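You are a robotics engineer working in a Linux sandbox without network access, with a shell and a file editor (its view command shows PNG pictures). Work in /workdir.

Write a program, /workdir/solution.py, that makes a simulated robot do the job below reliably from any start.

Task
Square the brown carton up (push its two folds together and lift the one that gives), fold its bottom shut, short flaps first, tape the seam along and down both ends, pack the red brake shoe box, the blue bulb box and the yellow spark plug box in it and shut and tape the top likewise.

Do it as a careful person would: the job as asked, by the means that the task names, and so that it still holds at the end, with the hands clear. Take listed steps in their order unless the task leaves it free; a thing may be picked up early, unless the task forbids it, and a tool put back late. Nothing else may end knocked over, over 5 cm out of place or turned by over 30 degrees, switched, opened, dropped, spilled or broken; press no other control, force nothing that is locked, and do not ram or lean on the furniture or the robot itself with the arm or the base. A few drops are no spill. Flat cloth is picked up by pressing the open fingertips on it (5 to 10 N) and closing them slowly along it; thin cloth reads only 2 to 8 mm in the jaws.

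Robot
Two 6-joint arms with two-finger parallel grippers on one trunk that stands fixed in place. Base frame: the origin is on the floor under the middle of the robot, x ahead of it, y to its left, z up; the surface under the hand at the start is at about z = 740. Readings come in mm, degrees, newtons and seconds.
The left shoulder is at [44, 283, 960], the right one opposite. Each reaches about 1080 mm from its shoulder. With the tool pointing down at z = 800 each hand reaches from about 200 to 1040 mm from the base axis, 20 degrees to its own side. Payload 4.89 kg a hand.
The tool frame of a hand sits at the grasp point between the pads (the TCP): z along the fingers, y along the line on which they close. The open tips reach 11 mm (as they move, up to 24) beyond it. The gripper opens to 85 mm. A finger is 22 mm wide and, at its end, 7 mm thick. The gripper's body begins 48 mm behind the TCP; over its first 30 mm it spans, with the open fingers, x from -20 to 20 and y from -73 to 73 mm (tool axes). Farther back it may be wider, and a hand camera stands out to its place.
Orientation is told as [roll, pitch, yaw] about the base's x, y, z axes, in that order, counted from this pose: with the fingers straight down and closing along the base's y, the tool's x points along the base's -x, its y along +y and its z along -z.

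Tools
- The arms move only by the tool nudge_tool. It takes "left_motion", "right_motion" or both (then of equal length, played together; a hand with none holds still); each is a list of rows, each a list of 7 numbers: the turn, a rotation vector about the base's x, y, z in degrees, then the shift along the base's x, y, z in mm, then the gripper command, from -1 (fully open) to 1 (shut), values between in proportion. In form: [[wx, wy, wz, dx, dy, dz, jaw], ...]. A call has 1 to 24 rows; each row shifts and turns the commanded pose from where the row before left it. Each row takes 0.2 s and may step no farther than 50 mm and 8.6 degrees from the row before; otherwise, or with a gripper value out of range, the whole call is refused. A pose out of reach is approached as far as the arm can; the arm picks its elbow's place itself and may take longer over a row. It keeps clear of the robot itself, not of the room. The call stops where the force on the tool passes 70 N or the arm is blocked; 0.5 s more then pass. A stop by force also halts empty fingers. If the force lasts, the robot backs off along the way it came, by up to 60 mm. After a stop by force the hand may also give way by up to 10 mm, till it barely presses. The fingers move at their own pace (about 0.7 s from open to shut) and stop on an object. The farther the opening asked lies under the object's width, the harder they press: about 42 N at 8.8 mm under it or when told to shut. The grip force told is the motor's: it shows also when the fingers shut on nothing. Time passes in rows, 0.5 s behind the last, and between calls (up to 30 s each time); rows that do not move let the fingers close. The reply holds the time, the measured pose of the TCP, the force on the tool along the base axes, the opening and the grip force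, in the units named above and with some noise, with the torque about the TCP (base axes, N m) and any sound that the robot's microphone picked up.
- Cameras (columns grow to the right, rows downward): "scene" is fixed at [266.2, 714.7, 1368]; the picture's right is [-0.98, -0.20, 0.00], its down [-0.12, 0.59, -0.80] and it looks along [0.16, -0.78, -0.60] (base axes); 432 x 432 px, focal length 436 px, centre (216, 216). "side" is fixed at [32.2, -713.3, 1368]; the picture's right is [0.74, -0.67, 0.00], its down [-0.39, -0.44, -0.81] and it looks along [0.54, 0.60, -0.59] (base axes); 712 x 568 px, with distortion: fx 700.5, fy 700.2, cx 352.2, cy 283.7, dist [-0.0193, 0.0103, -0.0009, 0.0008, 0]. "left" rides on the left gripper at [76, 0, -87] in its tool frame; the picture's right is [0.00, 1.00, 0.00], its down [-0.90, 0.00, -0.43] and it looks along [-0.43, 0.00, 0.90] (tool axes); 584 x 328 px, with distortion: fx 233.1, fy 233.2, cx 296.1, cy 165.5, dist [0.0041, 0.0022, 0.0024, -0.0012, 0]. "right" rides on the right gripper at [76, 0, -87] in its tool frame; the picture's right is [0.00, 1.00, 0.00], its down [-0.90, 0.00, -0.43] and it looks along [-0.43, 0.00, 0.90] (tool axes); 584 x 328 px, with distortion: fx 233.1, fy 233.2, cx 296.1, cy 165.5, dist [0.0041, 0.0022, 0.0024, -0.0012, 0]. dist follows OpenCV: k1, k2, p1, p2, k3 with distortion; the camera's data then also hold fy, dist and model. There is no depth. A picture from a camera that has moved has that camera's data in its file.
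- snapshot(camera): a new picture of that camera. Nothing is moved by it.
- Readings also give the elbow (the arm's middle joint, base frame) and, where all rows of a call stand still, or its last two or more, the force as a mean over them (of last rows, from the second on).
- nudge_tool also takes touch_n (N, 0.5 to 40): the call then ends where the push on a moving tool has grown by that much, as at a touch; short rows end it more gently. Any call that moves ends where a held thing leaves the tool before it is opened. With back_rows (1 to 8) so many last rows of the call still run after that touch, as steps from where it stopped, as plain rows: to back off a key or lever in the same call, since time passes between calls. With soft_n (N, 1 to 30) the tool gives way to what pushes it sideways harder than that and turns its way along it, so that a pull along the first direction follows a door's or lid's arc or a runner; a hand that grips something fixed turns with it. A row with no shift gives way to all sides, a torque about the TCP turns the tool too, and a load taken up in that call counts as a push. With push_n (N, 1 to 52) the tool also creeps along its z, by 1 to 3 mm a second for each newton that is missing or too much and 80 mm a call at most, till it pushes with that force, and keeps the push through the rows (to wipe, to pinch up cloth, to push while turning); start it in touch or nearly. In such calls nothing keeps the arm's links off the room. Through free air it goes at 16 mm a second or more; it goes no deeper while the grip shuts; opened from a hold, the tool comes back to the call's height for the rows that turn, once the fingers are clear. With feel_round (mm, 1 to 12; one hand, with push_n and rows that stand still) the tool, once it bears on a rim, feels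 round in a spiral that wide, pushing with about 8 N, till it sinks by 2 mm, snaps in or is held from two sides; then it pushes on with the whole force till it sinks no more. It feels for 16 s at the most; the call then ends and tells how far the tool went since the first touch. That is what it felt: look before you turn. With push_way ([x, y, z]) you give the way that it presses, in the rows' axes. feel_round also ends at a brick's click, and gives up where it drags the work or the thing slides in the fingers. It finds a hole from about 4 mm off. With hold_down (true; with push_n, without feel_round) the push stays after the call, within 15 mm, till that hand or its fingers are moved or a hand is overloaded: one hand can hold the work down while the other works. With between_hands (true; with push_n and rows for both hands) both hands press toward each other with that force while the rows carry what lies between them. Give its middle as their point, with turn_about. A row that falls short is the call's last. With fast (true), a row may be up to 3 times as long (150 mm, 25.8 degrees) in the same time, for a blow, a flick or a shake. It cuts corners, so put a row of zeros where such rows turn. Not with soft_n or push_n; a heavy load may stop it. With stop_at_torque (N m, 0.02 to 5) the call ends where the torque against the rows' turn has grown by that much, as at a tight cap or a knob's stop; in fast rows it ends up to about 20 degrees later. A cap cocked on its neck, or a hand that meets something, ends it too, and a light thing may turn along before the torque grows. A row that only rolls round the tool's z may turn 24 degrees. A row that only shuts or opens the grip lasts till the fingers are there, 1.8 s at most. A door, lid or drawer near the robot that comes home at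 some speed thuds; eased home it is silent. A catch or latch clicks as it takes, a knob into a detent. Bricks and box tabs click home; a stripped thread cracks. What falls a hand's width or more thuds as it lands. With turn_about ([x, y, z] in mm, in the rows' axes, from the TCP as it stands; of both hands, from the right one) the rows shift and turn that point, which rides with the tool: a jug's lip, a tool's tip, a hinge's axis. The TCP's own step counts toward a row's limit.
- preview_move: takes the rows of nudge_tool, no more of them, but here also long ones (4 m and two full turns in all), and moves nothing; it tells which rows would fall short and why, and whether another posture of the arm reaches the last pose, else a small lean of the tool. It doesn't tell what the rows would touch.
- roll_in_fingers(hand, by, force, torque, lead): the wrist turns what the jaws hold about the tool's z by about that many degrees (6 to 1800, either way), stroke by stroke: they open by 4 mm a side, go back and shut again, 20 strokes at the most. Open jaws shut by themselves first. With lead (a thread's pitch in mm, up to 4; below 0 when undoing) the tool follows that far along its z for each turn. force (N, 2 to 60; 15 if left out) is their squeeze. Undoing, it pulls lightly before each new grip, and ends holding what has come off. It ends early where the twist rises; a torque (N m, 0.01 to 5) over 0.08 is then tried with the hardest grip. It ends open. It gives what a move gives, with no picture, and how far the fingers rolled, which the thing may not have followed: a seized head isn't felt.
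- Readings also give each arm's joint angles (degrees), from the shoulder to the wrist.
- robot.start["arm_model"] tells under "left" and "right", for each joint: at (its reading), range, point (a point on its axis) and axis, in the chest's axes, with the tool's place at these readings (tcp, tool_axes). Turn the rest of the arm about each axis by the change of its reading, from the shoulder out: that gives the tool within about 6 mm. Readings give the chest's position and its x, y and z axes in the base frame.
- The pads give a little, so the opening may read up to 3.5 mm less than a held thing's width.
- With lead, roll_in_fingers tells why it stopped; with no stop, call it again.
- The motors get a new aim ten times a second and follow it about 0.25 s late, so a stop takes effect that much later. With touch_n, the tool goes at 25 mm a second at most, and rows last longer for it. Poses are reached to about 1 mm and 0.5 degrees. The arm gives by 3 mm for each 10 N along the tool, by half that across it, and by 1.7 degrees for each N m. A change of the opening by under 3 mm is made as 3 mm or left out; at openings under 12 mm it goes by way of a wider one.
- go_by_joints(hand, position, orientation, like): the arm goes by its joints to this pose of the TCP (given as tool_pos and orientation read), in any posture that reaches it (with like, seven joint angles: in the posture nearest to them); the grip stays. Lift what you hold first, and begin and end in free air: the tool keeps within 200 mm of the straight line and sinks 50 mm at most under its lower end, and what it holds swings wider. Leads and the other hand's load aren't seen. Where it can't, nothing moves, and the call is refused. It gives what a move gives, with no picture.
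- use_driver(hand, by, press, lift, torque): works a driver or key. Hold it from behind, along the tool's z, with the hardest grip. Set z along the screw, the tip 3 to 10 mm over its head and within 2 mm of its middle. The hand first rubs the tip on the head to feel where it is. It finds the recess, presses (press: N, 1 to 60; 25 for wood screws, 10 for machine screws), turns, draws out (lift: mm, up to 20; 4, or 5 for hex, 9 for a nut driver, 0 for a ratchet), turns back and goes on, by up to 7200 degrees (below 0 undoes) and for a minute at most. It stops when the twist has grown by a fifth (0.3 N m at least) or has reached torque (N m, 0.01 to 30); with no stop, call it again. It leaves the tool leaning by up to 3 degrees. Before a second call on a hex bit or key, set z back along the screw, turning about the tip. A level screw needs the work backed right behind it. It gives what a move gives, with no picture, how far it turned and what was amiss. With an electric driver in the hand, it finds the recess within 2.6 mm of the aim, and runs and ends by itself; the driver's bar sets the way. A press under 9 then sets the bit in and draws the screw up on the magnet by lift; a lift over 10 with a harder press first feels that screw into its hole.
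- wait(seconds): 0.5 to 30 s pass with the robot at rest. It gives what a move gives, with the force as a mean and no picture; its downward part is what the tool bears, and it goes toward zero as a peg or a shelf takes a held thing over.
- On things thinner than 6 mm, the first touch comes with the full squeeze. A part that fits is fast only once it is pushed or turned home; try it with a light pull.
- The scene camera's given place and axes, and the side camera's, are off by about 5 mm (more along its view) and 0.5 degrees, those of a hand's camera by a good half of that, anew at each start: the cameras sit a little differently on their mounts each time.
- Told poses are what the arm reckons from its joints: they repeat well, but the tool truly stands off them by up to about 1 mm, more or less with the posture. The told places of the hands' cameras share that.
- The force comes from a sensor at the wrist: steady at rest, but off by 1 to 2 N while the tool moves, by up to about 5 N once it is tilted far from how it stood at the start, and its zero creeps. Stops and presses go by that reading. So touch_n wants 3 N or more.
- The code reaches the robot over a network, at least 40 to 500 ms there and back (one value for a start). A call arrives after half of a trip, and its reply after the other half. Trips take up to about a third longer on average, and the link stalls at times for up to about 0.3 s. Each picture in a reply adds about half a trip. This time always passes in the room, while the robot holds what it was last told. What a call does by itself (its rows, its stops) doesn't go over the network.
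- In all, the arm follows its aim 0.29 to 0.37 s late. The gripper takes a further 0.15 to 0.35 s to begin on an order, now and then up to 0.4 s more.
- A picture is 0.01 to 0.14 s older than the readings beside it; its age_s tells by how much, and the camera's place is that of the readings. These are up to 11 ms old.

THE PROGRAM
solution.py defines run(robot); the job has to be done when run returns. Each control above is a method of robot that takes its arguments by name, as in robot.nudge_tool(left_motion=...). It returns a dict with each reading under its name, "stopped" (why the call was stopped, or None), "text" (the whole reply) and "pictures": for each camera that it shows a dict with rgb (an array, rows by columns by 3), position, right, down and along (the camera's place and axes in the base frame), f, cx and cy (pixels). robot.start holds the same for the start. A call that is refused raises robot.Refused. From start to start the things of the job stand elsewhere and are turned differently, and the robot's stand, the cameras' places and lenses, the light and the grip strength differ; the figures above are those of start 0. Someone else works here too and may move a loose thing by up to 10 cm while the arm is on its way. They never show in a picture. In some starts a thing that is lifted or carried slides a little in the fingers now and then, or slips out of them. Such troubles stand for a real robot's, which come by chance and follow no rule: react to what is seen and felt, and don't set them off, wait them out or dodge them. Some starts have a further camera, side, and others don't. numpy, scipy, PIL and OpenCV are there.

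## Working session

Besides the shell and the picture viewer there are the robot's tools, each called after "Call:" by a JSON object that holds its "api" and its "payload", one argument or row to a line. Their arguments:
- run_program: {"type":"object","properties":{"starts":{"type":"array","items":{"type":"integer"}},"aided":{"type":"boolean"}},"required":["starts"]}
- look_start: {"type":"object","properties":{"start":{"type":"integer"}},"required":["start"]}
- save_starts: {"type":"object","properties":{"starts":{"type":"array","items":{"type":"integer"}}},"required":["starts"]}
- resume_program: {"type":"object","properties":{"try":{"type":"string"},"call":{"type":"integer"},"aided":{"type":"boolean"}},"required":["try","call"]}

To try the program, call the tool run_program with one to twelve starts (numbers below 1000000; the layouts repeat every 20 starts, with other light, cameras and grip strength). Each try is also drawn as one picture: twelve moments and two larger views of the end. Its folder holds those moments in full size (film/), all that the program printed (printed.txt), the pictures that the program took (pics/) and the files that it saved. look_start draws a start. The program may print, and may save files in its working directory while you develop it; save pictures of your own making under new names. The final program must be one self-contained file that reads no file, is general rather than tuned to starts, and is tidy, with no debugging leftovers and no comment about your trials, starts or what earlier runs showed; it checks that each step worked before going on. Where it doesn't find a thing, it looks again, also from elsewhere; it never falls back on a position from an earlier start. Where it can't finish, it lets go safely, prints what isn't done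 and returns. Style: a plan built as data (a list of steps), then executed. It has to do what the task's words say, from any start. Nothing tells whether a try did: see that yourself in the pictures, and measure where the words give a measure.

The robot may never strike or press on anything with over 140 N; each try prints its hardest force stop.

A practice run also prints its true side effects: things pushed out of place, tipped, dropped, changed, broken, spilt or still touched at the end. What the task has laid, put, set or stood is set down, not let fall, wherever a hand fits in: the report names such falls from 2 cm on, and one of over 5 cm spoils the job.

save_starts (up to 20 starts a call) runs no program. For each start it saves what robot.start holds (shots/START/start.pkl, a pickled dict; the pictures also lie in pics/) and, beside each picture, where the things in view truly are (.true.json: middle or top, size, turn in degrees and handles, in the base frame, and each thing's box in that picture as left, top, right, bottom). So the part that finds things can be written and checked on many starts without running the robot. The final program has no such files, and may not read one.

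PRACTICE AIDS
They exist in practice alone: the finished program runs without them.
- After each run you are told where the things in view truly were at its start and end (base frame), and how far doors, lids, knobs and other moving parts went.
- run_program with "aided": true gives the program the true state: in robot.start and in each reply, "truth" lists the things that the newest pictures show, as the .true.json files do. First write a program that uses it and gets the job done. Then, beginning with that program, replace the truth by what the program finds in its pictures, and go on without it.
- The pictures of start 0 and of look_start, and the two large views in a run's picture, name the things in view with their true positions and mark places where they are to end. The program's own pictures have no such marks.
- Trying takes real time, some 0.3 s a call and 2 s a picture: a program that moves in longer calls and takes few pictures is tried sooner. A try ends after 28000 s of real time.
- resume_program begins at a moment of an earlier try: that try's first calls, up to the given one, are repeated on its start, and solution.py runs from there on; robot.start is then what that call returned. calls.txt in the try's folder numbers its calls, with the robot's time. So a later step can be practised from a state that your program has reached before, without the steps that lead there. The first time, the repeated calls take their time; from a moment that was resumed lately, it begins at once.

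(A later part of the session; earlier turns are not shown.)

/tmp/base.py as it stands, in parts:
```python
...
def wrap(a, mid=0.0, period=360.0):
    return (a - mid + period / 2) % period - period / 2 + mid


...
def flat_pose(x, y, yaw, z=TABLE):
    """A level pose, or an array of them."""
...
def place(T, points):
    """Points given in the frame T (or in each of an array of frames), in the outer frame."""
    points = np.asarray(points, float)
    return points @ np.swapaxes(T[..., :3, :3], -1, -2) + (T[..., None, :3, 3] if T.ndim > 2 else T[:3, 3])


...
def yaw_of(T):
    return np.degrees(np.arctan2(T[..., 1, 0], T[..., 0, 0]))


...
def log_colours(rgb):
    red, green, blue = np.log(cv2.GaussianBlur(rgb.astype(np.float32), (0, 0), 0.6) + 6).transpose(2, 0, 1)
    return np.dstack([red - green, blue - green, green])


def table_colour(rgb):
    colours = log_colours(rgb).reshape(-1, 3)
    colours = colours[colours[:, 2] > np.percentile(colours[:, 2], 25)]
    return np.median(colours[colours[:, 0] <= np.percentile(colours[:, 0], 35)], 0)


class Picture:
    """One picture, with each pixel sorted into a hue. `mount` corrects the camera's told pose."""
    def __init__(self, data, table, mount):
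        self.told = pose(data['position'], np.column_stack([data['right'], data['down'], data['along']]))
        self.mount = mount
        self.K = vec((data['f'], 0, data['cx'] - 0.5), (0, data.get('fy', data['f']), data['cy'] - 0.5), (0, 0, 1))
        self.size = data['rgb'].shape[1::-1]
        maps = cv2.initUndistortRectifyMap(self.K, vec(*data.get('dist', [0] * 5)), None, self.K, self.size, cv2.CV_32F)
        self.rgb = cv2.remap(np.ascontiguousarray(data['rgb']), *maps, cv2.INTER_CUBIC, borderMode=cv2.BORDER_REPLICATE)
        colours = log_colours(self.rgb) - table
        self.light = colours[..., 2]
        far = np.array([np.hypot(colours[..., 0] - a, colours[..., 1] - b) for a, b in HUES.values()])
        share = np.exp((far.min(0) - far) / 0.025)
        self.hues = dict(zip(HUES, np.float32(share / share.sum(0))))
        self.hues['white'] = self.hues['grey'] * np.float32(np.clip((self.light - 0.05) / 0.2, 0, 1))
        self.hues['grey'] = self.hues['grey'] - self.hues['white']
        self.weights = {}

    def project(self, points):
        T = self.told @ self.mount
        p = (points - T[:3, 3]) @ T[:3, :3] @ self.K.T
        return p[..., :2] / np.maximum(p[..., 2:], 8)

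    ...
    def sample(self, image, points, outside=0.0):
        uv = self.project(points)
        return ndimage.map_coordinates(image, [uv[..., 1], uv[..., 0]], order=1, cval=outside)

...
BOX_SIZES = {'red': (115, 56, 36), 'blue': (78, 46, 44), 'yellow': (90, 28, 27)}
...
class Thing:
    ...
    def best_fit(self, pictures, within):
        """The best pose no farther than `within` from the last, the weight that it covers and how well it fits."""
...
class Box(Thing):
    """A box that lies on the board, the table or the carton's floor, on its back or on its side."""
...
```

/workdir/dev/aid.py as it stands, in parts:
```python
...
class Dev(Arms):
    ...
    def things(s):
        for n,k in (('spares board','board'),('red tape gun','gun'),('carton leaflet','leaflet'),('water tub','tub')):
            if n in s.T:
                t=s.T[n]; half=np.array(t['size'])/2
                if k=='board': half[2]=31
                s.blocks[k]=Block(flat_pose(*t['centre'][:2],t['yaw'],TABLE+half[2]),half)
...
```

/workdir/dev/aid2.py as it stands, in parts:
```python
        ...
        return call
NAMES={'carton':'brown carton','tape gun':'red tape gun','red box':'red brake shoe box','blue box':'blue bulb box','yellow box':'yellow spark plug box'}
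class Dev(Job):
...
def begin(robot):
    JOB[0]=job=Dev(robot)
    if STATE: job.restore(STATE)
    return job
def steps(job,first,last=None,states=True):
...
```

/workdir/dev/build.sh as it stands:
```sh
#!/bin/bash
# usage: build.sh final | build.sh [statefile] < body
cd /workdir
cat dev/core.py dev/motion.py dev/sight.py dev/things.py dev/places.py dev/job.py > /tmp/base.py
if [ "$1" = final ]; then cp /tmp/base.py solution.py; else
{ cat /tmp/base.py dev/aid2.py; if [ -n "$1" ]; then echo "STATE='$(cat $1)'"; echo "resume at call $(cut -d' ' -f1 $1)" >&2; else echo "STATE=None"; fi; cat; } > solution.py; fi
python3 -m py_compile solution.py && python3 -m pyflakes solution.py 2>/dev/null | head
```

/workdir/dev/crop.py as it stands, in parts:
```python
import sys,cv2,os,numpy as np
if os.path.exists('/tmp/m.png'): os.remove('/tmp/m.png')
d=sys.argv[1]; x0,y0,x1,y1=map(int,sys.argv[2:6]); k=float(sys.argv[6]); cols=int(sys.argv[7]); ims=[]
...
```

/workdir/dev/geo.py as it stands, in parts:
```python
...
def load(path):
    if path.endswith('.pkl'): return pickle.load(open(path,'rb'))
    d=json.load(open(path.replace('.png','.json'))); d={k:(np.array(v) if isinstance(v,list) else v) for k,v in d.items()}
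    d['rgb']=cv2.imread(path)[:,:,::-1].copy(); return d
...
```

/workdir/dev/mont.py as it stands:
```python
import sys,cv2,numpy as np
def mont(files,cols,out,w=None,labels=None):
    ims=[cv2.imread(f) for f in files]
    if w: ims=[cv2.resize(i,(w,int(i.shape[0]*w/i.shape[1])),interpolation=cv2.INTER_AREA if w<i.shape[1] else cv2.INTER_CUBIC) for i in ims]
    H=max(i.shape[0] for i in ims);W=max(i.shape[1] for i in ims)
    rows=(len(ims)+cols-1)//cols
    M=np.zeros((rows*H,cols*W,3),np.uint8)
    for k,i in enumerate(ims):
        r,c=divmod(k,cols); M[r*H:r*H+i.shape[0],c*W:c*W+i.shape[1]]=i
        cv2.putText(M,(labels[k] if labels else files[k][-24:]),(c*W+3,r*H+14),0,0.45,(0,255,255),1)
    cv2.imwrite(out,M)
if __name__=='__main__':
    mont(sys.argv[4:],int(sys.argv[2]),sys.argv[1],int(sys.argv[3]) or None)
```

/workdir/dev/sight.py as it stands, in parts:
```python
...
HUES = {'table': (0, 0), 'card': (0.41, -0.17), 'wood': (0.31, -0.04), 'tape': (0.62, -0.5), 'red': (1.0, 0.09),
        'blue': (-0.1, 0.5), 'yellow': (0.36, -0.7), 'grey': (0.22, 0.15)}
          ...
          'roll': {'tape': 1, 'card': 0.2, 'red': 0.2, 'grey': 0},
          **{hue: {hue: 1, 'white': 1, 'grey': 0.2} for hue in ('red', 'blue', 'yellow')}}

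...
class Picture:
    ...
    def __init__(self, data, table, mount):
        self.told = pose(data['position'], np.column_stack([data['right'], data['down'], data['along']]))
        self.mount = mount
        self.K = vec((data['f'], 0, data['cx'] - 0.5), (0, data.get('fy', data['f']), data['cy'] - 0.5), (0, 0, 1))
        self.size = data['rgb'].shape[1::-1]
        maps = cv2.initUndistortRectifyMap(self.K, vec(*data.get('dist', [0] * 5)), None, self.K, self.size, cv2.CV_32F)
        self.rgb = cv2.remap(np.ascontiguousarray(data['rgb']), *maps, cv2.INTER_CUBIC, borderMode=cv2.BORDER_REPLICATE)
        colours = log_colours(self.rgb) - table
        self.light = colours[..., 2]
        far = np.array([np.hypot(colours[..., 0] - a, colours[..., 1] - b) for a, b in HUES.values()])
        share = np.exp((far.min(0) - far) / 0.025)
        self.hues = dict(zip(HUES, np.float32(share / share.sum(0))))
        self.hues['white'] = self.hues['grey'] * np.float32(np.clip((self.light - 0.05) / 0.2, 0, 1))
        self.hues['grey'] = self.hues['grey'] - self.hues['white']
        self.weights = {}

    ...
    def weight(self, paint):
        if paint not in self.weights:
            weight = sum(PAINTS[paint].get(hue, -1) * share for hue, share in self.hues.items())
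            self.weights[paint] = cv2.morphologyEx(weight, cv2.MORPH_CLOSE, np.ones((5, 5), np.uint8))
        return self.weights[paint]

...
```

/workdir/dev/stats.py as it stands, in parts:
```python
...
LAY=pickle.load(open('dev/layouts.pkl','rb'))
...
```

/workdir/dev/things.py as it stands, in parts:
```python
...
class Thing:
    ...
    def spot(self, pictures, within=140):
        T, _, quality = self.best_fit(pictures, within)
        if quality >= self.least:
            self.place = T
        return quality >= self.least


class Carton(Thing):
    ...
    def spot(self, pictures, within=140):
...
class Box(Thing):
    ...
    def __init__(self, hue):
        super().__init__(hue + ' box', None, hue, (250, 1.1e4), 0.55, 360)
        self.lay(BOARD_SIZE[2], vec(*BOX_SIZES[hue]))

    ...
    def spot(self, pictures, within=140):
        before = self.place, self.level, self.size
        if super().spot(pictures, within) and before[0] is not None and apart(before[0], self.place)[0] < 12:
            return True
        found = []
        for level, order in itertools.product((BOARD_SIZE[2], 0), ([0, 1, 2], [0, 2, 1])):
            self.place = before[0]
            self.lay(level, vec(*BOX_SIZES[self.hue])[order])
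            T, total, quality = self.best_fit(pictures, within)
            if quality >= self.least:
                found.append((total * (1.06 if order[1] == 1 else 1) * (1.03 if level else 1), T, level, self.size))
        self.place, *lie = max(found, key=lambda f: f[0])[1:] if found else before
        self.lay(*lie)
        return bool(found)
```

```bash
cd /workdir; cat > dev/ld.py <<'E'
import sys,json,pickle,time,glob; exec(open('/tmp/base.py').read())
def L(p):
    d=json.load(open(p+'.json')); d={k:(np.array(v) if k in('position','right','down','along','dist') else v) for k,v in d.items()}; d['rgb']=cv2.imread(p+'.png')[:,:,::-1].copy(); return d
def P(p,tint=None,mount=None):
    d=L(p); q=Picture(d,np.array(d['tint']) if tint is None else tint,np.array(d['mount']) if mount is None else mount); q.d=d; q.T={t['name'].replace('brown carton ',''):t for t in d['truth'] or []}; return q
COL={'table':(0,160,0),'card':(200,150,90),'wood':(240,220,170),'tape':(255,120,0),'red':(255,0,0),'blue':(0,0,255),'yellow':(255,255,0),'grey':(70,70,70),'white':(255,255,255)}
def hueimg(p): return np.uint8(sum(p.hues[k][...,None]*np.array(c) for k,c in COL.items()).clip(0,255))
def draw(p,parts,col=(255,0,255),img=None,k=1):
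    img=cv2.resize(p.rgb,None,fx=k,fy=k,interpolation=cv2.INTER_CUBIC) if img is None else img
    for _,pts in parts: cv2.polylines(img,[cv2.convexHull(np.int32(np.clip(((p.project(pts)+.5)*k-.5)*16,-1e5,1e5)))],True,col,1,cv2.LINE_AA,4)
    return img
def show(ims,cols=2):
    ims=list(ims)
    while len(ims)%cols: ims.append(0*ims[0])
    cv2.imwrite('/tmp/m.png',np.vstack([np.hstack(ims[r:r+cols]) for r in range(0,len(ims),cols)])[:,:,::-1])
E
ls runs/039_start14 | head -30; python3 - <<'E'
exec(open('dev/ld.py').read())
fs=sorted(glob.glob('runs/039_start14/c0*l.png'))[:4]; D=[L(f[:-4]) for f in fs]
t=table_colour(np.vstack([d['rgb'] for d in D])); print(t,[table_colour(d['rgb']) for d in D])
ps=[Picture(d,t,np.eye(4)) for d in D]
for p in ps:
    c=log_colours(p.rgb)-t; pts=place(flat_pose(587,201,108,785),[(u,v,0) for u in(-40,0,40) for v in(-8,8)])
    print(np.round([p.sample(c[...,i],pts) for i in range(3)],2))
show([x for p in ps for x in(p.rgb,hueimg(p))])
E
```

```text
c003l.json
c003l.png
c004r.json
c004r.png
c007l.json
c007l.png
c008r.json
c008r.png
c014l.json
c014l.png
c015r.json
c015r.png
c018l.json
c018l.png
c019r.json
c019r.png
c021l.json
c021l.png
c023l.json
c023l.png
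c027l.json
c027l.png
c029l.json
c029l.png
c031r.json
c031r.png
c033r.json
c033r.png
c036r.json
c036r.png
[-0.22762823 -0.15996122  4.9744205 ] [array([-0.22581959, -0.15835667,  5.0001736 ], dtype=float32), array([-0.22900343, -0.15978718,  4.952141  ], dtype=float32), array([-0.2299881 , -0.16328049,  4.9522185 ], dtype=float32), array([-0.22466993, -0.15878582,  4.976713  ], dtype=float32)]
[[ 0.23  0.39  0.26  0.39  0.27  0.4 ]
 [ 0.03 -0.99  0.   -0.91  0.02 -0.77]
 [ 0.58  0.22  0.39  0.33  0.5   0.26]]
[[0. 0. 0. 0. 0. 0.]
 [0. 0. 0. 0. 0. 0.]
 [0. 0. 0. 0. 0. 0.]]
[[ 0.23  0.36  0.25  0.39  0.23  0.39]
 [ 0.03 -0.96 -0.01 -1.1   0.04 -0.9 ]
 [ 0.59  0.38  0.45  0.36  0.58  0.38]]
[[ 0.26  0.41  0.27  0.41  0.28  0.4 ]
 [ 0.07 -1.02  0.04 -0.96  0.03 -0.7 ]
 [ 0.52 -0.06  0.28  0.19  0.27  0.04]]
```

View /tmp/m.png

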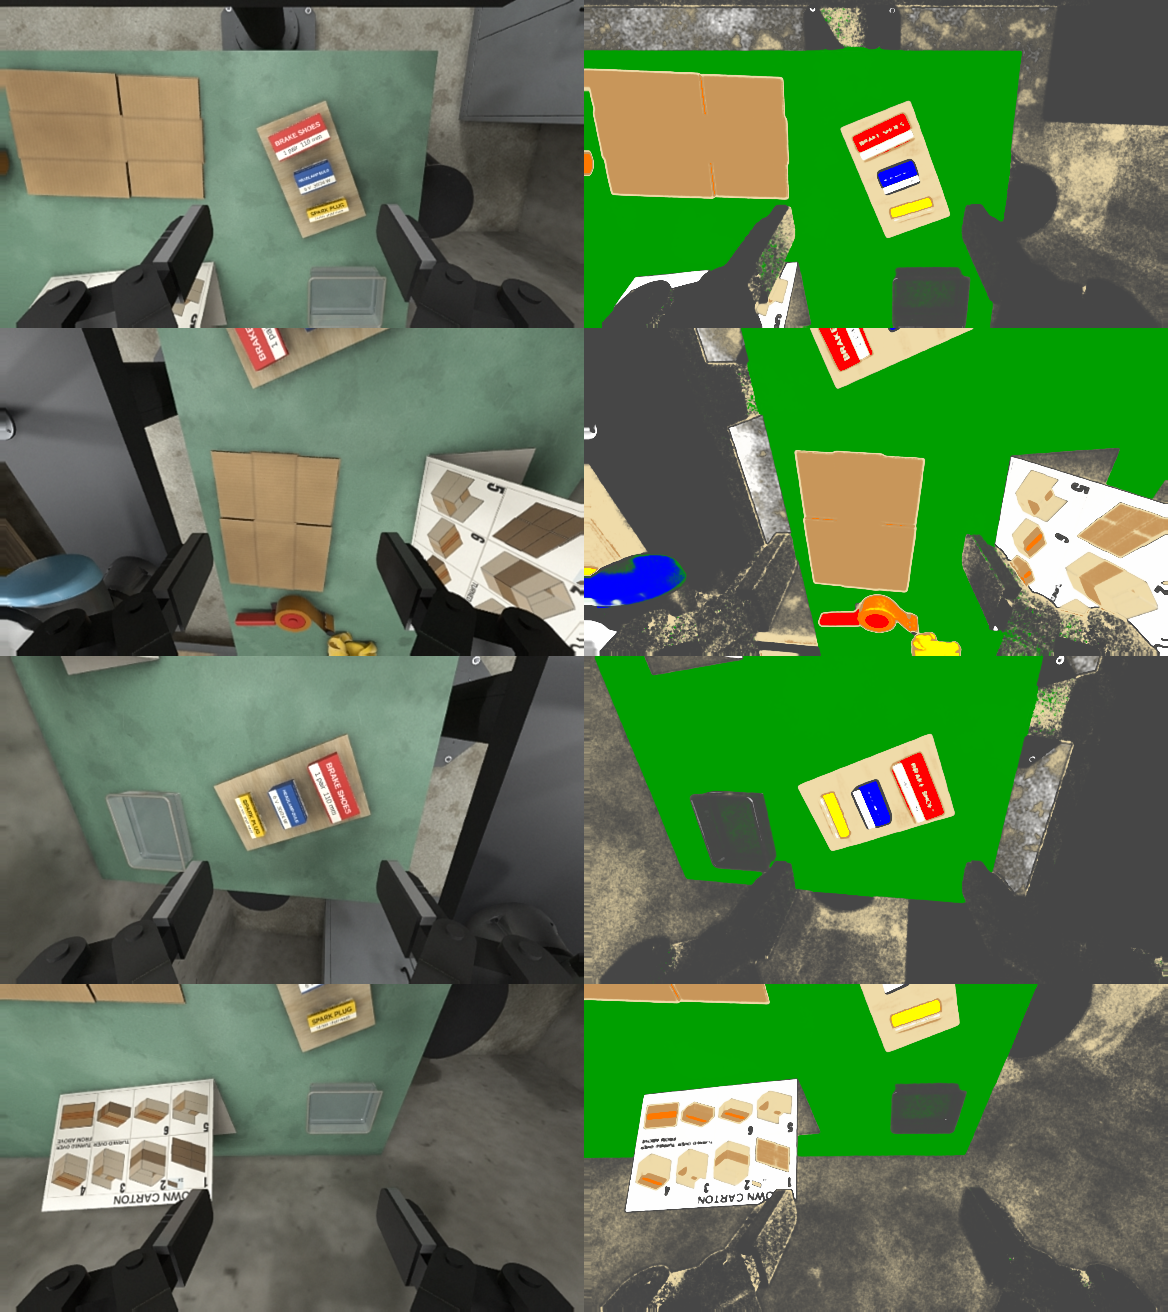

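```bash
cd /workdir; python3 dev/stats.py; cat > dev/t_box.py <<'E'
exec(open('dev/ld.py').read()); LAY=pickle.load(open('dev/layouts.pkl','rb'))
NAME={'red':'red brake shoe box','blue':'blue bulb box','yellow':'yellow spark plug box'}
for s in range(20):
    d=f'runs/0{34 if s<10 else 35}_start{s}/'; t=table_colour(L(d+'left0')['rgb']); o='%2d '%s
    for names in (('left0','left1'),('board',)):
        ps=[Picture(L(d+n),t,np.eye(4)) for n in names]
        for k in BOX_SIZES:
            b=Box(k); T,tot,q=b.best_fit(ps,140); u=LAY[s][NAME[k]]
            o+='%s %.2f %4.1f %4.1f|'%(k[0],q,np.linalg.norm(T[:2,3]-u['centre'][:2]),wrap(yaw_of(T)-u['yaw'],0,180)) if T is not None else k+' none|'
        o+='  '
    print(o)
E
python3 dev/t_box.py
```

```text
ref      [-0.31 -0.24 -0.21 -0.2  -0.17] [-0.2  -0.19 -0.17 -0.14 -0.12] [4.78 4.85 4.92 5.01 5.08]
carton   [0.4  0.4  0.41 0.42 0.43] [-0.18 -0.17 -0.17 -0.16 -0.15] [-0.11 -0.05  0.05  0.11  0.16]
table    [-0.03 -0.01 -0.    0.02  0.04] [-0.02 -0.01  0.    0.01  0.03] [-0.35 -0.13 -0.    0.1   0.18]
handle   [0.92 0.98 1.04 1.12 1.16] [0.03 0.07 0.09 0.1  0.11] [-0.67 -0.63 -0.55 -0.42 -0.36]
hub      [0.94 1.05 1.12 1.19 1.23] [0.05 0.06 0.07 0.09 0.1 ] [-0.71 -0.68 -0.61 -0.54 -0.42]
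roll     [0.47 0.55 0.6  0.62 0.7 ] [-0.67 -0.6  -0.47 -0.36 -0.17] [-0.36 -0.17 -0.13 -0.06  0.05]
board    [0.29 0.31 0.32 0.34 0.49] [-0.09 -0.08 -0.05 -0.04 -0.03] [-0.16  0.01  0.19  0.3   0.35]
red1     [0.55 0.78 0.96 1.18 1.32] [0.02 0.05 0.1  0.11 0.14] [-0.99 -0.67 -0.37 -0.12  0.35]
red-1    [0.17 0.21 0.24 0.3  0.45] [0.08 0.09 0.13 0.15 0.18] [0.13 0.3  0.47 0.58 0.63]
blue1    [-0.19 -0.15 -0.07  0.03  0.09] [0.36 0.43 0.55 0.62 0.64] [-0.53 -0.31 -0.18 -0.03  0.24]
blue-1   [0.16 0.19 0.21 0.23 0.23] [0.1  0.12 0.14 0.2  0.24] [0.17 0.34 0.49 0.57 0.63]
yellow1  [0.29 0.31 0.37 0.39 0.42] [-1.13 -0.93 -0.75 -0.57 -0.46] [-0.1   0.05  0.23  0.36  0.46]
yellow-1 [0.21 0.23 0.26 0.31 0.33] [-0.45 -0.14  0.01  0.05  0.1 ] [0.12 0.34 0.46 0.55 0.62]
 0 r 0.76  2.0  1.3|b 0.88  2.7 -0.7|y 0.56  3.0 -3.0|  r 0.84  2.3  1.5|b 0.92  2.7  0.5|y 0.56  4.6  0.6|  
 1 r 0.81  8.5  0.0|b 0.89  8.2 -0.4|y 0.57  7.4  1.7|  r 0.79  5.8  0.8|b 0.95  7.8 -0.0|y 0.69  6.8  0.6|  
 2 r 0.68  3.1  3.2|b 0.79  3.0 -0.0|y 0.57 977.2 -15.3|  r 0.85  3.2  0.6|b 0.92  2.0 -1.2|y 0.45  3.1  4.6|  
 3 r 0.92  3.3  0.4|b 0.87  4.3  0.4|y 0.48  4.9  1.0|  r 0.93  1.9  1.0|b 0.93  2.6  1.1|y 0.54  2.4  1.0|  
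 4 r 0.81  5.5 -1.5|b 0.94  0.9 -1.0|y 0.53  2.5  0.7|  r 0.84  6.8  0.2|b 0.93  1.9  0.4|y 0.70  2.6  0.3|  
 5 r 0.87  3.2 -0.0|b 0.88  2.9 -0.8|y 0.42  7.3  2.7|  r 0.87  2.8  0.9|b 0.93  2.1  1.1|y 0.46  2.9  4.3|  
 6 r 0.85  5.7  1.5|b 0.93  2.7  1.9|y 0.69  5.3  0.3|  r 0.83  4.3  0.1|b 0.96  2.4  0.0|y 0.66  4.8 -0.3|  
 7 r 0.77  1.9 -0.5|b 0.81  3.5  0.9|y 0.64  4.0  1.3|  r 0.75  5.1  0.1|b 0.92  2.2 -0.1|y 0.70  4.2 -0.3|  
 8 r 0.94  1.2  0.8|b 0.85  0.7 -1.4|y 0.49  3.4  6.8|  r 0.93  2.7  0.5|b 0.94  1.8 -0.1|y 0.56  1.1  1.6|  
 9 r 0.88  7.8  0.2|b 0.93  7.9  1.0|y 0.37  9.5  2.5|  r 0.92  6.7  0.2|b 0.94  5.8  1.3|y 0.46  5.2  1.8|  
10 r 0.89  3.4  0.8|b 0.91  2.0  0.2|y 0.51  2.9  0.5|  r 0.82  5.5  0.3|b 0.92  1.5 -0.4|y 0.61  2.9 -0.7|  
11 r 0.83  3.3  1.6|b 0.92  2.7 -0.7|y 0.61  3.2  1.6|  r 0.77  3.7  0.4|b 0.93  3.2  0.8|y 0.70  4.7 -0.1|  
12 r 0.92  5.0  0.8|b 0.86  4.8 -0.3|y 0.34  8.2  1.5|  r 0.88  3.6  1.6|b 0.89  3.9 -0.8|y 0.48  6.2  2.3|  
13 r 0.82  7.2 -0.2|b 0.88  5.6  0.2|y 0.70  8.3  0.1|  r 0.81  6.1  0.7|b 0.94  3.5  0.0|y 0.66  6.6 -1.4|  
14 r 0.88  4.2  1.0|b 0.80  3.5 -0.7|y 0.30  4.0  1.9|  r 0.90  5.1  1.3|b 0.90  3.7  0.7|y 0.46  2.6  1.5|  
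15 r 0.83  9.8 -1.9|b 0.87  8.1 -0.4|y 0.34  7.6  1.8|  r 0.78  6.1  2.6|b 0.91  6.9  0.1|y 0.57  6.8  3.6|  
16 r 0.70 10.2 -0.0|b 0.79  8.3 -0.2|y 0.08  9.5 -5.5|  r 0.83  8.1  1.1|b 0.93  5.6 -2.0|y 0.61  7.8 -0.5|  
17 r 0.83  6.2 -0.6|b 0.90  4.4 -1.3|y 0.73  4.6  1.1|  r 0.85  4.5  0.2|b 0.96  5.1 -0.7|y 0.68  5.1 -1.0|  
18 r 0.85  3.9  2.2|b 0.91  4.0  2.0|y 0.57  5.1 -0.6|  r 0.78  2.9  0.1|b 0.92  3.0 -1.2|y 0.62  4.4  0.8|  
19 r 0.79  3.0  1.0|b 0.90  2.5 -1.6|y 0.24  0.7 -0.7|  r 0.76  3.1 -0.2|b 0.96  3.0  0.2|y 0.53  1.9  0.8|  
```

```bash
cd /workdir; python3 - <<'E'
p='dev/sight.py'; s=open(p).read()
s=s.replace("""        self.hues['white'] = self.hues['grey'] * np.float32(np.clip((self.light - 0.05) / 0.2, 0, 1))
        self.hues['grey'] = self.hues['grey'] - self.hues['white']
""","""        pale = self.light + np.clip(3 * (HUES['wood'][0] - colours[..., 0]), 0, 0.3)
        white = np.float32(np.clip((pale - 0.33) / 0.15, 0, 1))
        self.hues['white'] = white * (self.hues['grey'] + self.hues['wood'])
        self.hues.update({hue: self.hues[hue] * (1 - white) for hue in ('grey', 'wood')})
""")
open(p,'w').write(s)
E
dev/build.sh final; python3 dev/t_box.py;  python3 - <<'E'
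exec(open('dev/ld.py').read()); ims=[]
for s in (2,5,9,12,14,19,16,15):
    d=f'runs/0{34 if s<10 else 35}_start{s}/'; t=table_colour(L(d+'left0')['rgb']); p=Picture(L(d+'board'),t,np.eye(4))
    w=np.uint8((p.weight('yellow')+1)*127)[...,None].repeat(3,2)
    ims+=[np.hstack([a[40:260,150:450] for a in (p.rgb,hueimg(p),w)])]
show(ims)
E
```

```text
 0 r 0.76  2.8  2.5|b 0.88  2.7 -1.4|y 0.87  1.8 -0.6|  r 0.86  2.5  0.6|b 0.92  3.2  0.3|y 0.71  2.4  0.5|  
 1 r 0.82  8.5 -0.1|b 0.89  8.0  1.3|y 0.86  8.4 -1.3|  r 0.80  4.6 -1.2|b 0.94  7.5  0.3|y 0.81  8.2 -0.5|  
 2 r 0.67  3.1  3.0|b 0.79  3.0 -0.2|y 0.49  3.0  0.9|  r 0.85  2.4  0.9|b 0.92  2.4 -1.3|y 0.64  0.8  2.0|  
 3 r 0.93  3.0 -0.1|b 0.88  3.9  0.4|y 0.76  4.9  0.9|  r 0.93  2.1  0.9|b 0.92  2.7  0.3|y 0.72  4.1  1.0|  
 4 r 0.83  5.4  0.5|b 0.95  0.9 -0.9|y 0.87  0.9  0.3|  r 0.84  6.8  0.2|b 0.92  1.7  0.4|y 0.85  0.5 -0.5|  
 5 r 0.86  4.0 -0.1|b 0.87  2.7 -1.3|y 0.73  3.4  1.7|  r 0.91  2.6  1.0|b 0.92  2.4  0.0|y 0.69  1.8  1.0|  
 6 r 0.85  5.7  1.5|b 0.91  3.3  1.2|y 0.87  2.6  0.6|  r 0.84  4.3  0.1|b 0.95  2.3  0.9|y 0.77  1.6  0.2|  
 7 r 0.76  1.9 -0.5|b 0.82  3.5  0.9|y 0.85  2.4 -0.3|  r 0.76  5.6 -0.4|b 0.92  2.5  0.1|y 0.81  2.5 -0.3|  
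 8 r 0.94  1.5  1.0|b 0.85  0.7 -1.1|y 0.68  1.4  2.2|  r 0.93  2.8  0.6|b 0.94  1.7 -0.2|y 0.69  0.5  1.6|  
 9 r 0.88  7.7  0.5|b 0.93  8.4  1.3|y 0.74  7.5  2.5|  r 0.96  6.8  0.2|b 0.94  5.6  0.1|y 0.68  5.3  1.7|  
10 r 0.89  4.0  0.6|b 0.91  1.6  1.9|y 0.74  1.3  0.4|  r 0.86  7.3 -1.1|b 0.92  1.5  0.6|y 0.76  1.5  0.5|  
11 r 0.84  3.3  2.7|b 0.92  2.7 -1.1|y 0.75  3.2 -0.2|  r 0.79  4.7 -2.9|b 0.94  3.2 -0.4|y 0.81  3.6 -0.5|  
12 r 0.92  5.0  0.8|b 0.86  4.8 -0.4|y 0.62  6.1  0.6|  r 0.87  3.6  1.6|b 0.90  3.9 -0.4|y 0.63  5.7 -1.1|  
13 r 0.83  7.2 -0.2|b 0.88  5.3 -0.1|y 0.92  5.8  0.1|  r 0.83  7.7  0.7|b 0.93  4.1  0.0|y 0.80  4.3 -0.6|  
14 r 0.88  4.2  0.8|b 0.81  3.6 -0.6|y 0.59  3.9  1.4|  r 0.90  4.5  1.2|b 0.90  3.7  0.8|y 0.59  2.8  2.2|  
15 r 0.82  7.5  0.6|b 0.88  7.9 -0.4|y 0.67  8.6  0.7|  r 0.79  4.7  1.0|b 0.91  6.9 -0.1|y 0.68  7.7  1.4|  
16 r 0.69 10.2 -0.0|b 0.78  8.3 -0.2|y 0.60  6.7  0.7|  r 0.85  7.8  0.7|b 0.94  5.9 -1.5|y 0.84  3.5 -1.2|  
17 r 0.83  5.4 -1.4|b 0.90  4.2 -0.9|y 0.94  5.7 -0.6|  r 0.87  4.7  0.2|b 0.95  5.0  0.6|y 0.84  6.5 -1.2|  
18 r 0.83  3.3  0.4|b 0.93  3.7  1.1|y 0.80  3.7  4.3|  r 0.77  3.4  1.8|b 0.92  3.2 -1.1|y 0.74  3.5 -1.7|  
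19 r 0.80  3.3  0.6|b 0.90  2.5 -1.7|y 0.84  2.6 -0.6|  r 0.79  3.2 -0.1|b 0.96  2.8  0.6|y 0.85  5.8 -1.0|  
```

View /tmp/m.png

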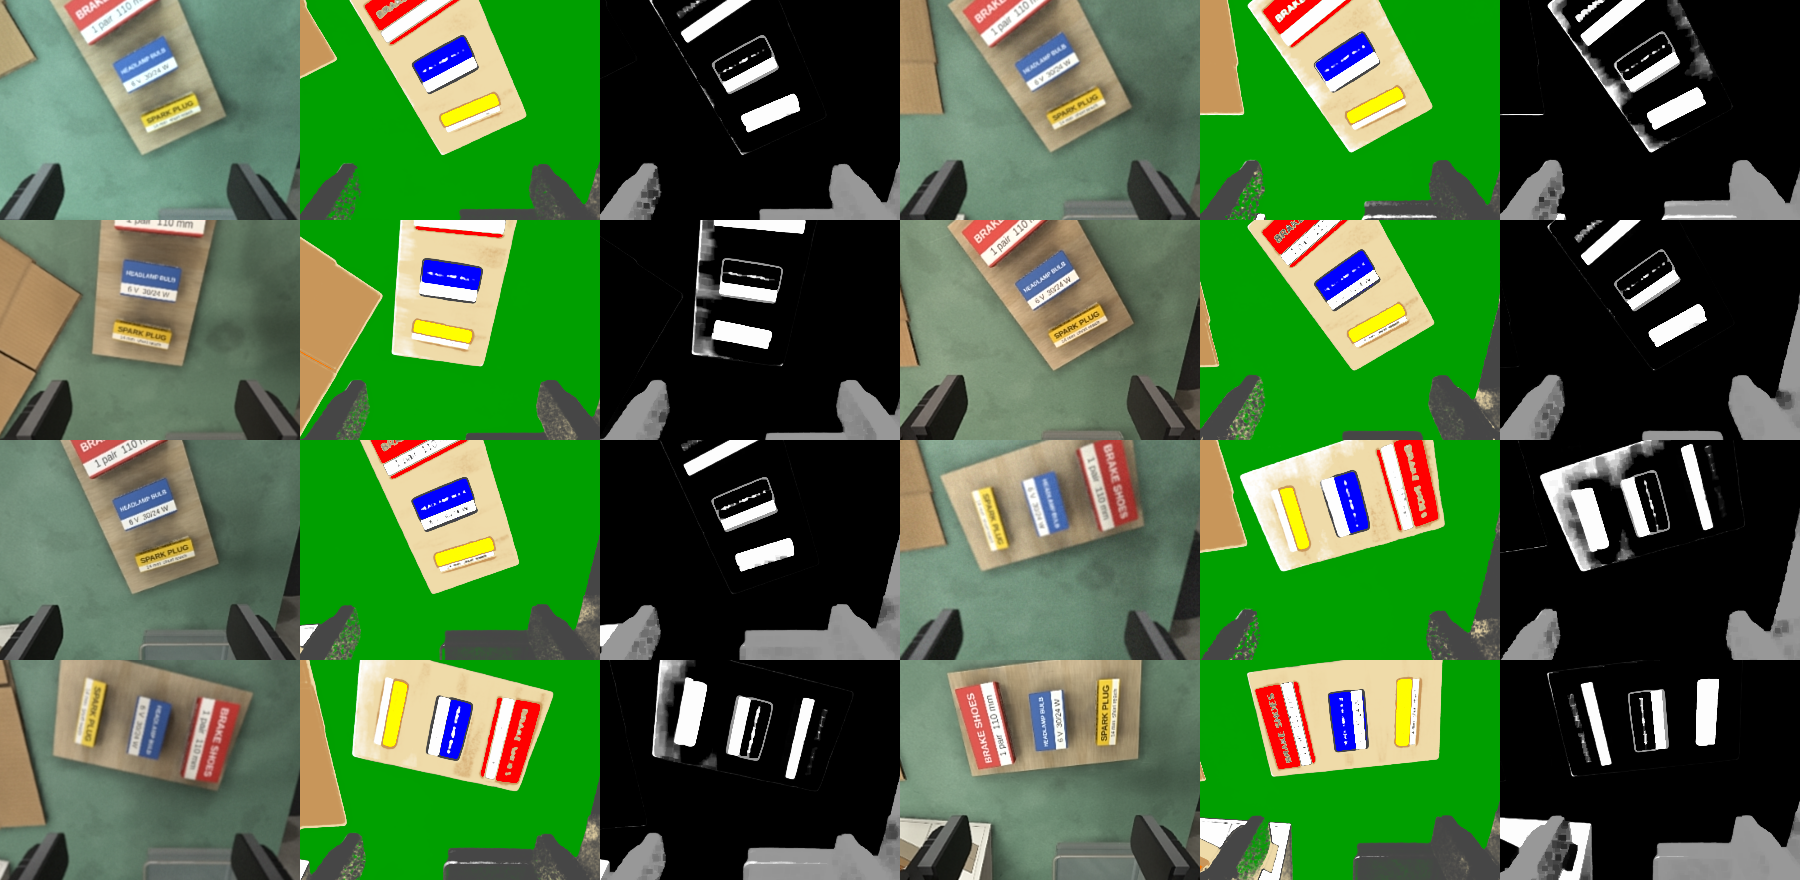

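```bash
cd /workdir; python3 - <<'E'
p='dev/sight.py'; s=open(p).read()
s=s.replace("(pale - 0.33) / 0.15","(pale - 0.36) / 0.15")
s=s.replace("{hue: 1, 'white': 1, 'grey': 0.2}","{hue: 1, 'white': 0.7, 'grey': 0.2, 'tape': 0, 'card': -0.4, 'wood': -0.7}")
open(p,'w').write(s)
p='dev/things.py'; s=open(p).read()
s=s.replace("(250, 1.1e4), 0.55, 360","(250, 1.1e4), 0.35, 360")
s=s.replace("if super().spot(pictures, within) and before[0] is not None and apart","if self.place is not None and super().spot(pictures, within) and apart")
open(p,'w').write(s)
E
dev/build.sh <<'E'
def run(robot):
    job=begin(robot); job.side=True; job.verbose=1; steps(job,0)
E
python3 dev/t_box.py | cut -c1-120
```

```text
 0 r 0.71  2.3  0.3|b 0.79  2.8 -1.3|y 0.80  2.3 -1.2|  r 0.80  2.5  0.3|b 0.82  3.2  0.4|y 0.69  2.9  0.0|  
 1 r 0.78  8.2 -0.0|b 0.78  8.1  1.1|y 0.78  8.2 -0.4|  r 0.74  6.0  0.4|b 0.83  7.3  0.3|y 0.76  7.8  0.3|  
 2 r 0.66  2.4  1.8|b 0.72  3.1 -0.4|y 0.51  3.6  1.5|  r 0.76  2.5 -0.1|b 0.82  1.8 -0.9|y 0.64  0.1 -0.0|  
 3 r 0.86  3.3  0.4|b 0.79  4.2  0.4|y 0.71  4.8  1.3|  r 0.85  2.0  0.6|b 0.83  2.5  0.9|y 0.72  4.1  1.0|  
 4 r 0.78  4.5  1.2|b 0.82  2.6 -0.7|y 0.78  0.3  0.5|  r 0.78  7.0 -1.8|b 0.82  1.8 -0.4|y 0.78  1.0  0.3|  
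 5 r 0.81  2.5 -0.6|b 0.77  3.0 -0.9|y 0.68  3.4  2.1|  r 0.82  2.7  0.8|b 0.82  2.5 -0.0|y 0.67  2.3  0.0|  
 6 r 0.80  5.8  1.5|b 0.81  3.6  0.5|y 0.79  2.8  0.2|  r 0.79  4.1  0.1|b 0.84  2.9  0.2|y 0.74  2.4  1.1|  
 7 r 0.76  1.8 -0.7|b 0.73  3.4  0.9|y 0.78  2.5 -0.4|  r 0.71  4.5  0.7|b 0.82  2.5 -0.3|y 0.76  1.9 -0.4|  
 8 r 0.85  0.6  0.9|b 0.77  0.7 -1.3|y 0.66  1.3  1.9|  r 0.84  3.2  0.6|b 0.85  1.9 -0.2|y 0.70  2.5  2.7|  
 9 r 0.82  8.4  0.2|b 0.82  7.8  0.5|y 0.70  8.9 -0.1|  r 0.86  6.9  0.3|b 0.84  6.0  0.7|y 0.67  5.3  0.3|  
10 r 0.80  3.4  2.2|b 0.80  1.9  1.6|y 0.69  1.4 -0.9|  r 0.77  6.7 -0.5|b 0.82  1.5  0.9|y 0.73  1.1  0.3|  
11 r 0.78  4.1  0.8|b 0.81  2.8  1.3|y 0.70  2.7 -0.1|  r 0.72  3.5 -3.0|b 0.82  3.0  0.8|y 0.75  2.5  1.0|  
12 r 0.84  4.9  0.8|b 0.78  4.7 -0.3|y 0.64  5.8 -2.9|  r 0.80  3.6  0.2|b 0.81  3.7 -0.9|y 0.65  4.4 -0.8|  
13 r 0.78  7.3 -0.3|b 0.79  5.6  0.2|y 0.82  6.0 -0.1|  r 0.78  5.2 -1.1|b 0.84  4.4  0.3|y 0.75  4.4 -0.7|  
14 r 0.80  4.5 -0.6|b 0.71  3.6 -0.8|y 0.61  4.4  1.2|  r 0.82  4.9  1.3|b 0.82  3.6  0.8|y 0.60  3.2 -0.8|  
15 r 0.78  8.5 -1.2|b 0.79  7.8 -0.3|y 0.67  8.0  0.9|  r 0.74  5.8  1.2|b 0.82  7.0 -0.0|y 0.66  8.1  0.1|  
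16 r 0.67  9.7 -0.6|b 0.70  8.5 -0.3|y 0.61  7.3  0.5|  r 0.78  8.5 -1.3|b 0.83  5.6 -1.0|y 0.77  4.5 -0.1|  
17 r 0.78  5.7 -2.3|b 0.80  4.2 -0.5|y 0.83  5.2 -0.2|  r 0.80  4.9  0.1|b 0.84  4.5  0.2|y 0.77  6.8 -1.4|  
18 r 0.78  4.3 -0.4|b 0.82  3.3 -0.9|y 0.71  3.3  0.5|  r 0.73  4.9  0.1|b 0.82  3.2 -1.2|y 0.71  3.1  0.6|  
19 r 0.75  3.2 -1.4|b 0.80  2.3 -1.2|y 0.75  2.5 -0.8|  r 0.73  3.2 -1.6|b 0.84  2.7  0.4|y 0.74  4.1  0.7|  
```

Call:
{"api": "run_program", "payload": {
  "starts": [14],
  "aided": true
}}

```text
start 14: the program ran to its end; ended at 290 s after 135 calls; force stops 0; side effects: spares carton front bottom is still touched; parcel gun is still touched; picture: runs/040_start14/film.png
truly, at the start (base frame, mm): brown carton middle [433.0, -199.0, 742.0], turned -92.0 degrees; red brake shoe box middle [424.0, 138.0, 776.0], turned 115.0 degrees; brown carton inside top [388.0, -197.0, 828.0], turned -92.0 degrees; blue bulb box middle [508.0, 170.0, 780.0], turned 111.0 degrees; yellow spark plug box middle [587.0, 201.0, 771.0], turned 108.0 degrees; spares board middle [508.0, 170.0, 749.0], turned 111.0 degrees; brown carton back top flap middle [520.0, -372.0, 752.0], turned to 0.0 degrees (shut 90.0, open 0.0); brown carton right top flap middle [515.0, -407.0, 745.0], turned to -0.0 degrees (shut 90.0, open 0.0); brown carton back wall middle [426.0, -368.0, 752.0], turned to 178.0 degrees (shut 90.0, open 0.0); brown carton right wall middle [425.0, -404.0, 745.0], turned to 2.0 degrees (shut 90.0, open 0.0); brown carton front top flap middle [526.0, -202.0, 742.0], turned to 0.0 degrees (shut 90.0, open 0.0); brown carton left top flap middle [524.0, -167.0, 749.0], turned to 0.0 degrees (shut 90.0, open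 0.0); water tub middle [816.0, 250.0, 767.0], turned -90.0 degrees; brown carton left wall middle [434.0, -163.0, 749.0], turned to 2.0 degrees (shut 90.0, open 0.0); brown carton back bottom flap middle [333.0, -365.0, 752.0], turned to 0.0 degrees (shut 90.0, open 0.0); brown carton right bottom flap middle [335.0, -400.0, 745.0], turned to -0.0 degrees (shut 90.0, open 0.0)
truly, at the end (base frame, mm): brown carton middle [362.0, -166.0, 876.0], turned -131.0 degrees; red brake shoe box middle [424.0, 138.0, 776.0], turned 115.0 degrees; brown carton inside top [427.0, -223.0, 921.0], turned -131.0 degrees; yellow spark plug box middle [587.0, 201.0, 771.0], turned 108.0 degrees; brown carton right bottom flap middle [376.0, -282.0, 923.0], turned to 89.7 degrees (shut 90.0, open 0.0); brown carton back bottom flap middle [461.0, -251.0, 927.0], turned to 89.9 degrees (shut 90.0, open 0.0); brown carton front bottom flap middle [395.0, -194.0, 928.0], turned to 89.0 degrees (shut 90.0, open 0.0); red tape gun middle [502.0, -134.0, 1084.0], turned 62.0 degrees; brown carton right wall middle [348.0, -315.0, 876.0], turned to 90.3 degrees (shut 90.0, open 0.0); brown carton back wall middle [494.0, -279.0, 876.0], turned to 89.7 degrees (shut 90.0, open 0.0); brown carton right top flap middle [348.0, -315.0, 787.0], turned to -0.0 degrees (shut 90.0, open 0.0); brown carton front top flap middle [363.0, -167.0, 783.0], turned to 1.4 degrees (shut 90.0, open 0.0); brown carton back top flap middle [494.0, -279.0, 783.0], turned to -0.2 degrees (shut 90.0, open 0.0)
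truly, parts that move: brown carton back top flap turns from 90 (shut) to 0 (open) degrees: 0 at the start, -6.9 to 1.6 on the way, -0.2 at the end; brown carton right top flap turns from 90 (shut) to 0 (open) degrees: -0 at the start, -0 to -0 on the way, -0 at the end; brown carton back wall turns from 90 (shut) to 0 (open) degrees: 178 at the start, 45 to 178 on the way, 89.7 at the end; brown carton right wall turns from 90 (shut) to 0 (open) degrees: 2 at the start, 2 to 135 on the way, 90.3 at the end; brown carton front top flap turns from 90 (shut) to 0 (open) degrees: 0 at the start, -0.4 to 8.7 on the way, 1.4 at the end; brown carton left top flap turns from 90 (shut) to 0 (open) degrees: 0 at the start, 0 to 0 on the way, -0 at the end; brown carton left wall turns from 90 (shut) to 0 (open) degrees: 2 at the start, 2 to 135 on the way, 90.3 at the end; brown carton back bottom flap turns from 90 (shut) to 0 (open) degrees: 0 at the start, 0 to 90.3 on the way, 89.9 at the end
.1
[82 184s] s3 [385.0, -149.0, 876.0] -128.0 90  bw90 lw90 rw90 bbf0 lbf85 rbf85 fbf0 btf0 ltf0 rtf0 ftf1
[82 184s] == 4 fold the long bottom flaps
[86 194s]   fit carton (453, -206, 52) q0.80 n72693 err [-0.9, -3.2] 0.2
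[95 216s]   fit carton (453, -206, -128) q0.90 n68199 err [-1.2, -2.5] 0.1
[96 216s] s4 [386.0, -150.0, 876.0] -128.0 90  bw90 lw90 rw90 bbf53 lbf88 rbf88 fbf53 btf1 ltf0 rtf0 ftf1
[96 216s] == 5 tape the bottom
[98 224s]   fit tape gun (348, -622, 8) q0.73 n9843 err [-1.0, 1.7] 0.2
[102 230s] gun in hand [-0.2, -10.2, 2.5] [24098.27, 0.57] true [0.1, -1.2, 0.7] w 22.0
[104 234s] gun in hand [4.1, -0.3, -3.3] [26256.88, 0.6] true [-1.9, -2.4, 0.7] w 22.0
[106 239s]   fit carton (456, -203, -128) q0.96 n38641 err [1.1, 0.2] -0.0
[115 258s] gun in hand [1.9, 4.2, -3.3] [26776.18, 0.57] true [-2.2, -2.4, 0.4] w 22.0
[117 262s]   roller [-147.4, -0.1, -55.3] F [3.1, -5.2, -2.7] L [-0.4, 4.0, 11.4] None
[118 263s]   roller [-147.6, -0.3, -55.4] F [3.0, -5.5, -2.8] L [0.0, 4.3, 11.5] None
[119 266s]   roller [-132.8, 1.1, -56.2] F [2.4, -5.0, -2.5] L [-0.4, 3.0, 8.5] None
[120 267s]   roller [-130.4, -0.9, -56.8] F [-1.9, -5.3, -2.2] L [1.1, 2.9, 9.5] None
[121 268s]   roller [-130.1, -1.1, -56.3] F [-1.7, -5.5, -3.4] L [1.2, 3.5, 9.4] None
[122 270s]   roller [-128.8, -0.5, -56.2] F [-1.8, -5.6, -3.1] L [1.7, 3.7, 9.3] None
[123 271s]   roller [-127.3, -1.0, -39.6] F [-0.9, -5.9, -3.5] L [1.4, 3.5, 9.5] rip
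[124 273s]   roller [-126.6, -0.9, -21.5] F [-1.7, -5.5, -3.3] L [1.7, 3.8, 9.3] rip
[125 274s]   roller [-125.0, -0.9, -4.7] F [-1.2, -5.6, -3.4] L [1.5, 4.2, 9.7] rip
[125 274s] rolled ((-136.0, -56), (-136.0, -4)) True ripriprip
[127 279s]   roller [-113.5, -0.6, 27.5] F [2.5, -5.7, -2.7] L [-0.3, 3.6, 9.3] None
[128 280s]   roller [-113.9, -0.7, 27.6] F [2.7, -5.5, -2.8] L [0.6, 3.3, 9.3] None
[129 282s]   roller [-114.8, -1.1, 15.9] F [2.6, -5.9, -3.2] L [-0.7, 2.6, 4.7] rip
[130 284s]   roller [-116.7, 1.1, 13.6] F [2.6, -5.4, -2.7] L [-1.4, 2.9, 4.5] None
[131 285s]   roller [-117.9, 1.1, 11.0] F [1.8, -5.2, -1.5] L [-0.3, 2.5, 4.2] None
[132 286s]   roller [-119.1, 0.9, 9.5] F [1.7, -5.8, -0.2] L [-0.3, 3.0, 4.4] None
[133 288s]   roller [-104.7, 1.0, 9.4] F [-2.8, -5.4, 3.0] L [0.3, 2.0, 4.4] None
[134 289s]   roller [-85.1, 0.8, 8.2] F [-2.6, -4.6, 2.8] L [1.2, 2.2, 4.6] None
[134 289s] rolled ((-117, 16.0), (-78, 16.0)) True rip
[135 289s] s5 [362.0, -166.0, 876.0] -131.0 90  bw90 lw90 rw90 bbf90 lbf90 rbf90 fbf89 btf0 rtf0 ftf1
```

```bash
cd /workdir; grep -v "fit .* box" runs/040_start14/printed.txt | head -40 | cut -c1-220; python3 dev/mont.py /tmp/m.png 3 620 runs/040_start14/{s1,s2,s3,s4,s5}.png runs/040_start14/c115r.png
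```

```text
[0 0s] == 0 look over the table
[19 41s]   fit carton (433, -203, -92) q0.96 n112515 err [0.2, -3.9] -0.2
[19 41s]   fit tape gun (345, -623, 8) q0.64 n6081 err [-3.9, -1.4] -0.0
[19 41s]   fit leaflet (860, -275, 6) q0.60 n93866 
[20 41s] s0 [433.0, -199.0, 742.0] -92.0 0 old 
[20 41s] == 1 square the carton up
[24 59s]   fit carton (426, -367, 88) q0.62 n49759 err [-7.3, -168.3] -0.4
[28 68s]    OFF {'left': [15.6, 2.8], 'right': [13.6, 2.3]} {'left': [40.0, 37.0, 0.0, 102.0, 137.0, 92.0, -52.0], 'right': [-32.0, 14.0, 0.0, 146.0, 161.0, 92.0, -120.0]} None
[28 68s] squeeze [51.0, 46.9]
[40 102s] s1 [466.0, -233.0, 742.0] -60.0 0  bw90 lw90 rw90 bbf0 lbf0 rbf0 fbf0 btf0 ltf0 rtf0 ftf0
[40 102s] == 2 stand it bottom up
[40 102s] carry (472, -239, -60) -90 -> (472, -239, -60) -90.0 30.0
[46 118s]   fit carton (467, -233, 121) q0.66 n80667 err [0.6, -0.2] 0.9
[49 125s] squeeze [23.2, 22.3]
[55 135s]   fit carton (471, -240, -60) q0.73 n88757 err [-1.6, -1.2] -0.0
[55 135s] carry (471, -240, -60) -180.0 -> (450, -200, -128) 0.0 -15.0
[59 142s]   fit carton (470, -241, -60) q0.71 n70303 err [-2.5, -2.4] -0.3
[62 149s] squeeze [25.2, 24.7]
[68 158s]   fit carton (451, -200, -128) q0.70 n69351 err [-2.0, 2.0] 0.1
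[69 158s] s2 [385.0, -149.0, 876.0] -128.0 90  bw90 lw90 rw90 bbf0 lbf0 rbf0 fbf0 btf0 ltf0 rtf0 ftf0
[69 158s] == 3 fold the short bottom flaps
[73 164s]   fit carton (453, -202, -127) q0.79 n65758 err [-0.2, 0.3] 0.5
[81 184s]   fit carton (453, -202, -128) q0.83 n91981 err [-0.1, 0.2] 0.1
[82 184s] s3 [385.0, -149.0, 876.0] -128.0 90  bw90 lw90 rw90 bbf0 lbf85 rbf85 fbf0 btf0 ltf0 rtf0 ftf1
[82 184s] == 4 fold the long bottom flaps
[86 194s]   fit carton (453, -206, 52) q0.80 n72693 err [-0.9, -3.2] 0.2
[95 216s]   fit carton (453, -206, -128) q0.90 n68199 err [-1.2, -2.5] 0.1
[96 216s] s4 [386.0, -150.0, 876.0] -128.0 90  bw90 lw90 rw90 bbf53 lbf88 rbf88 fbf53 btf1 ltf0 rtf0 ftf1
[96 216s] == 5 tape the bottom
[98 224s]   fit tape gun (348, -622, 8) q0.73 n9843 err [-1.0, 1.7] 0.2
[102 230s] gun in hand [-0.2, -10.2, 2.5] [24098.27, 0.57] true [0.1, -1.2, 0.7] w 22.0
[104 234s] gun in hand [4.1, -0.3, -3.3] [26256.88, 0.6] true [-1.9, -2.4, 0.7] w 22.0
[106 239s]   fit carton (456, -203, -128) q0.96 n38641 err [1.1, 0.2] -0.0
[115 258s] gun in hand [1.9, 4.2, -3.3] [26776.18, 0.57] true [-2.2, -2.4, 0.4] w 22.0
[117 262s]   roller [-147.4, -0.1, -55.3] F [3.1, -5.2, -2.7] L [-0.4, 4.0, 11.4] None
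[118 263s]   roller [-147.6, -0.3, -55.4] F [3.0, -5.5, -2.8] L [0.0, 4.3, 11.5] None
[119 266s]   roller [-132.8, 1.1, -56.2] F [2.4, -5.0, -2.5] L [-0.4, 3.0, 8.5] None
[120 267s]   roller [-130.4, -0.9, -56.8] F [-1.9, -5.3, -2.2] L [1.1, 2.9, 9.5] None
[121 268s]   roller [-130.1, -1.1, -56.3] F [-1.7, -5.5, -3.4] L [1.2, 3.5, 9.4] None
[122 270s]   roller [-128.8, -0.5, -56.2] F [-1.8, -5.6, -3.1] L [1.7, 3.7, 9.3] None
```

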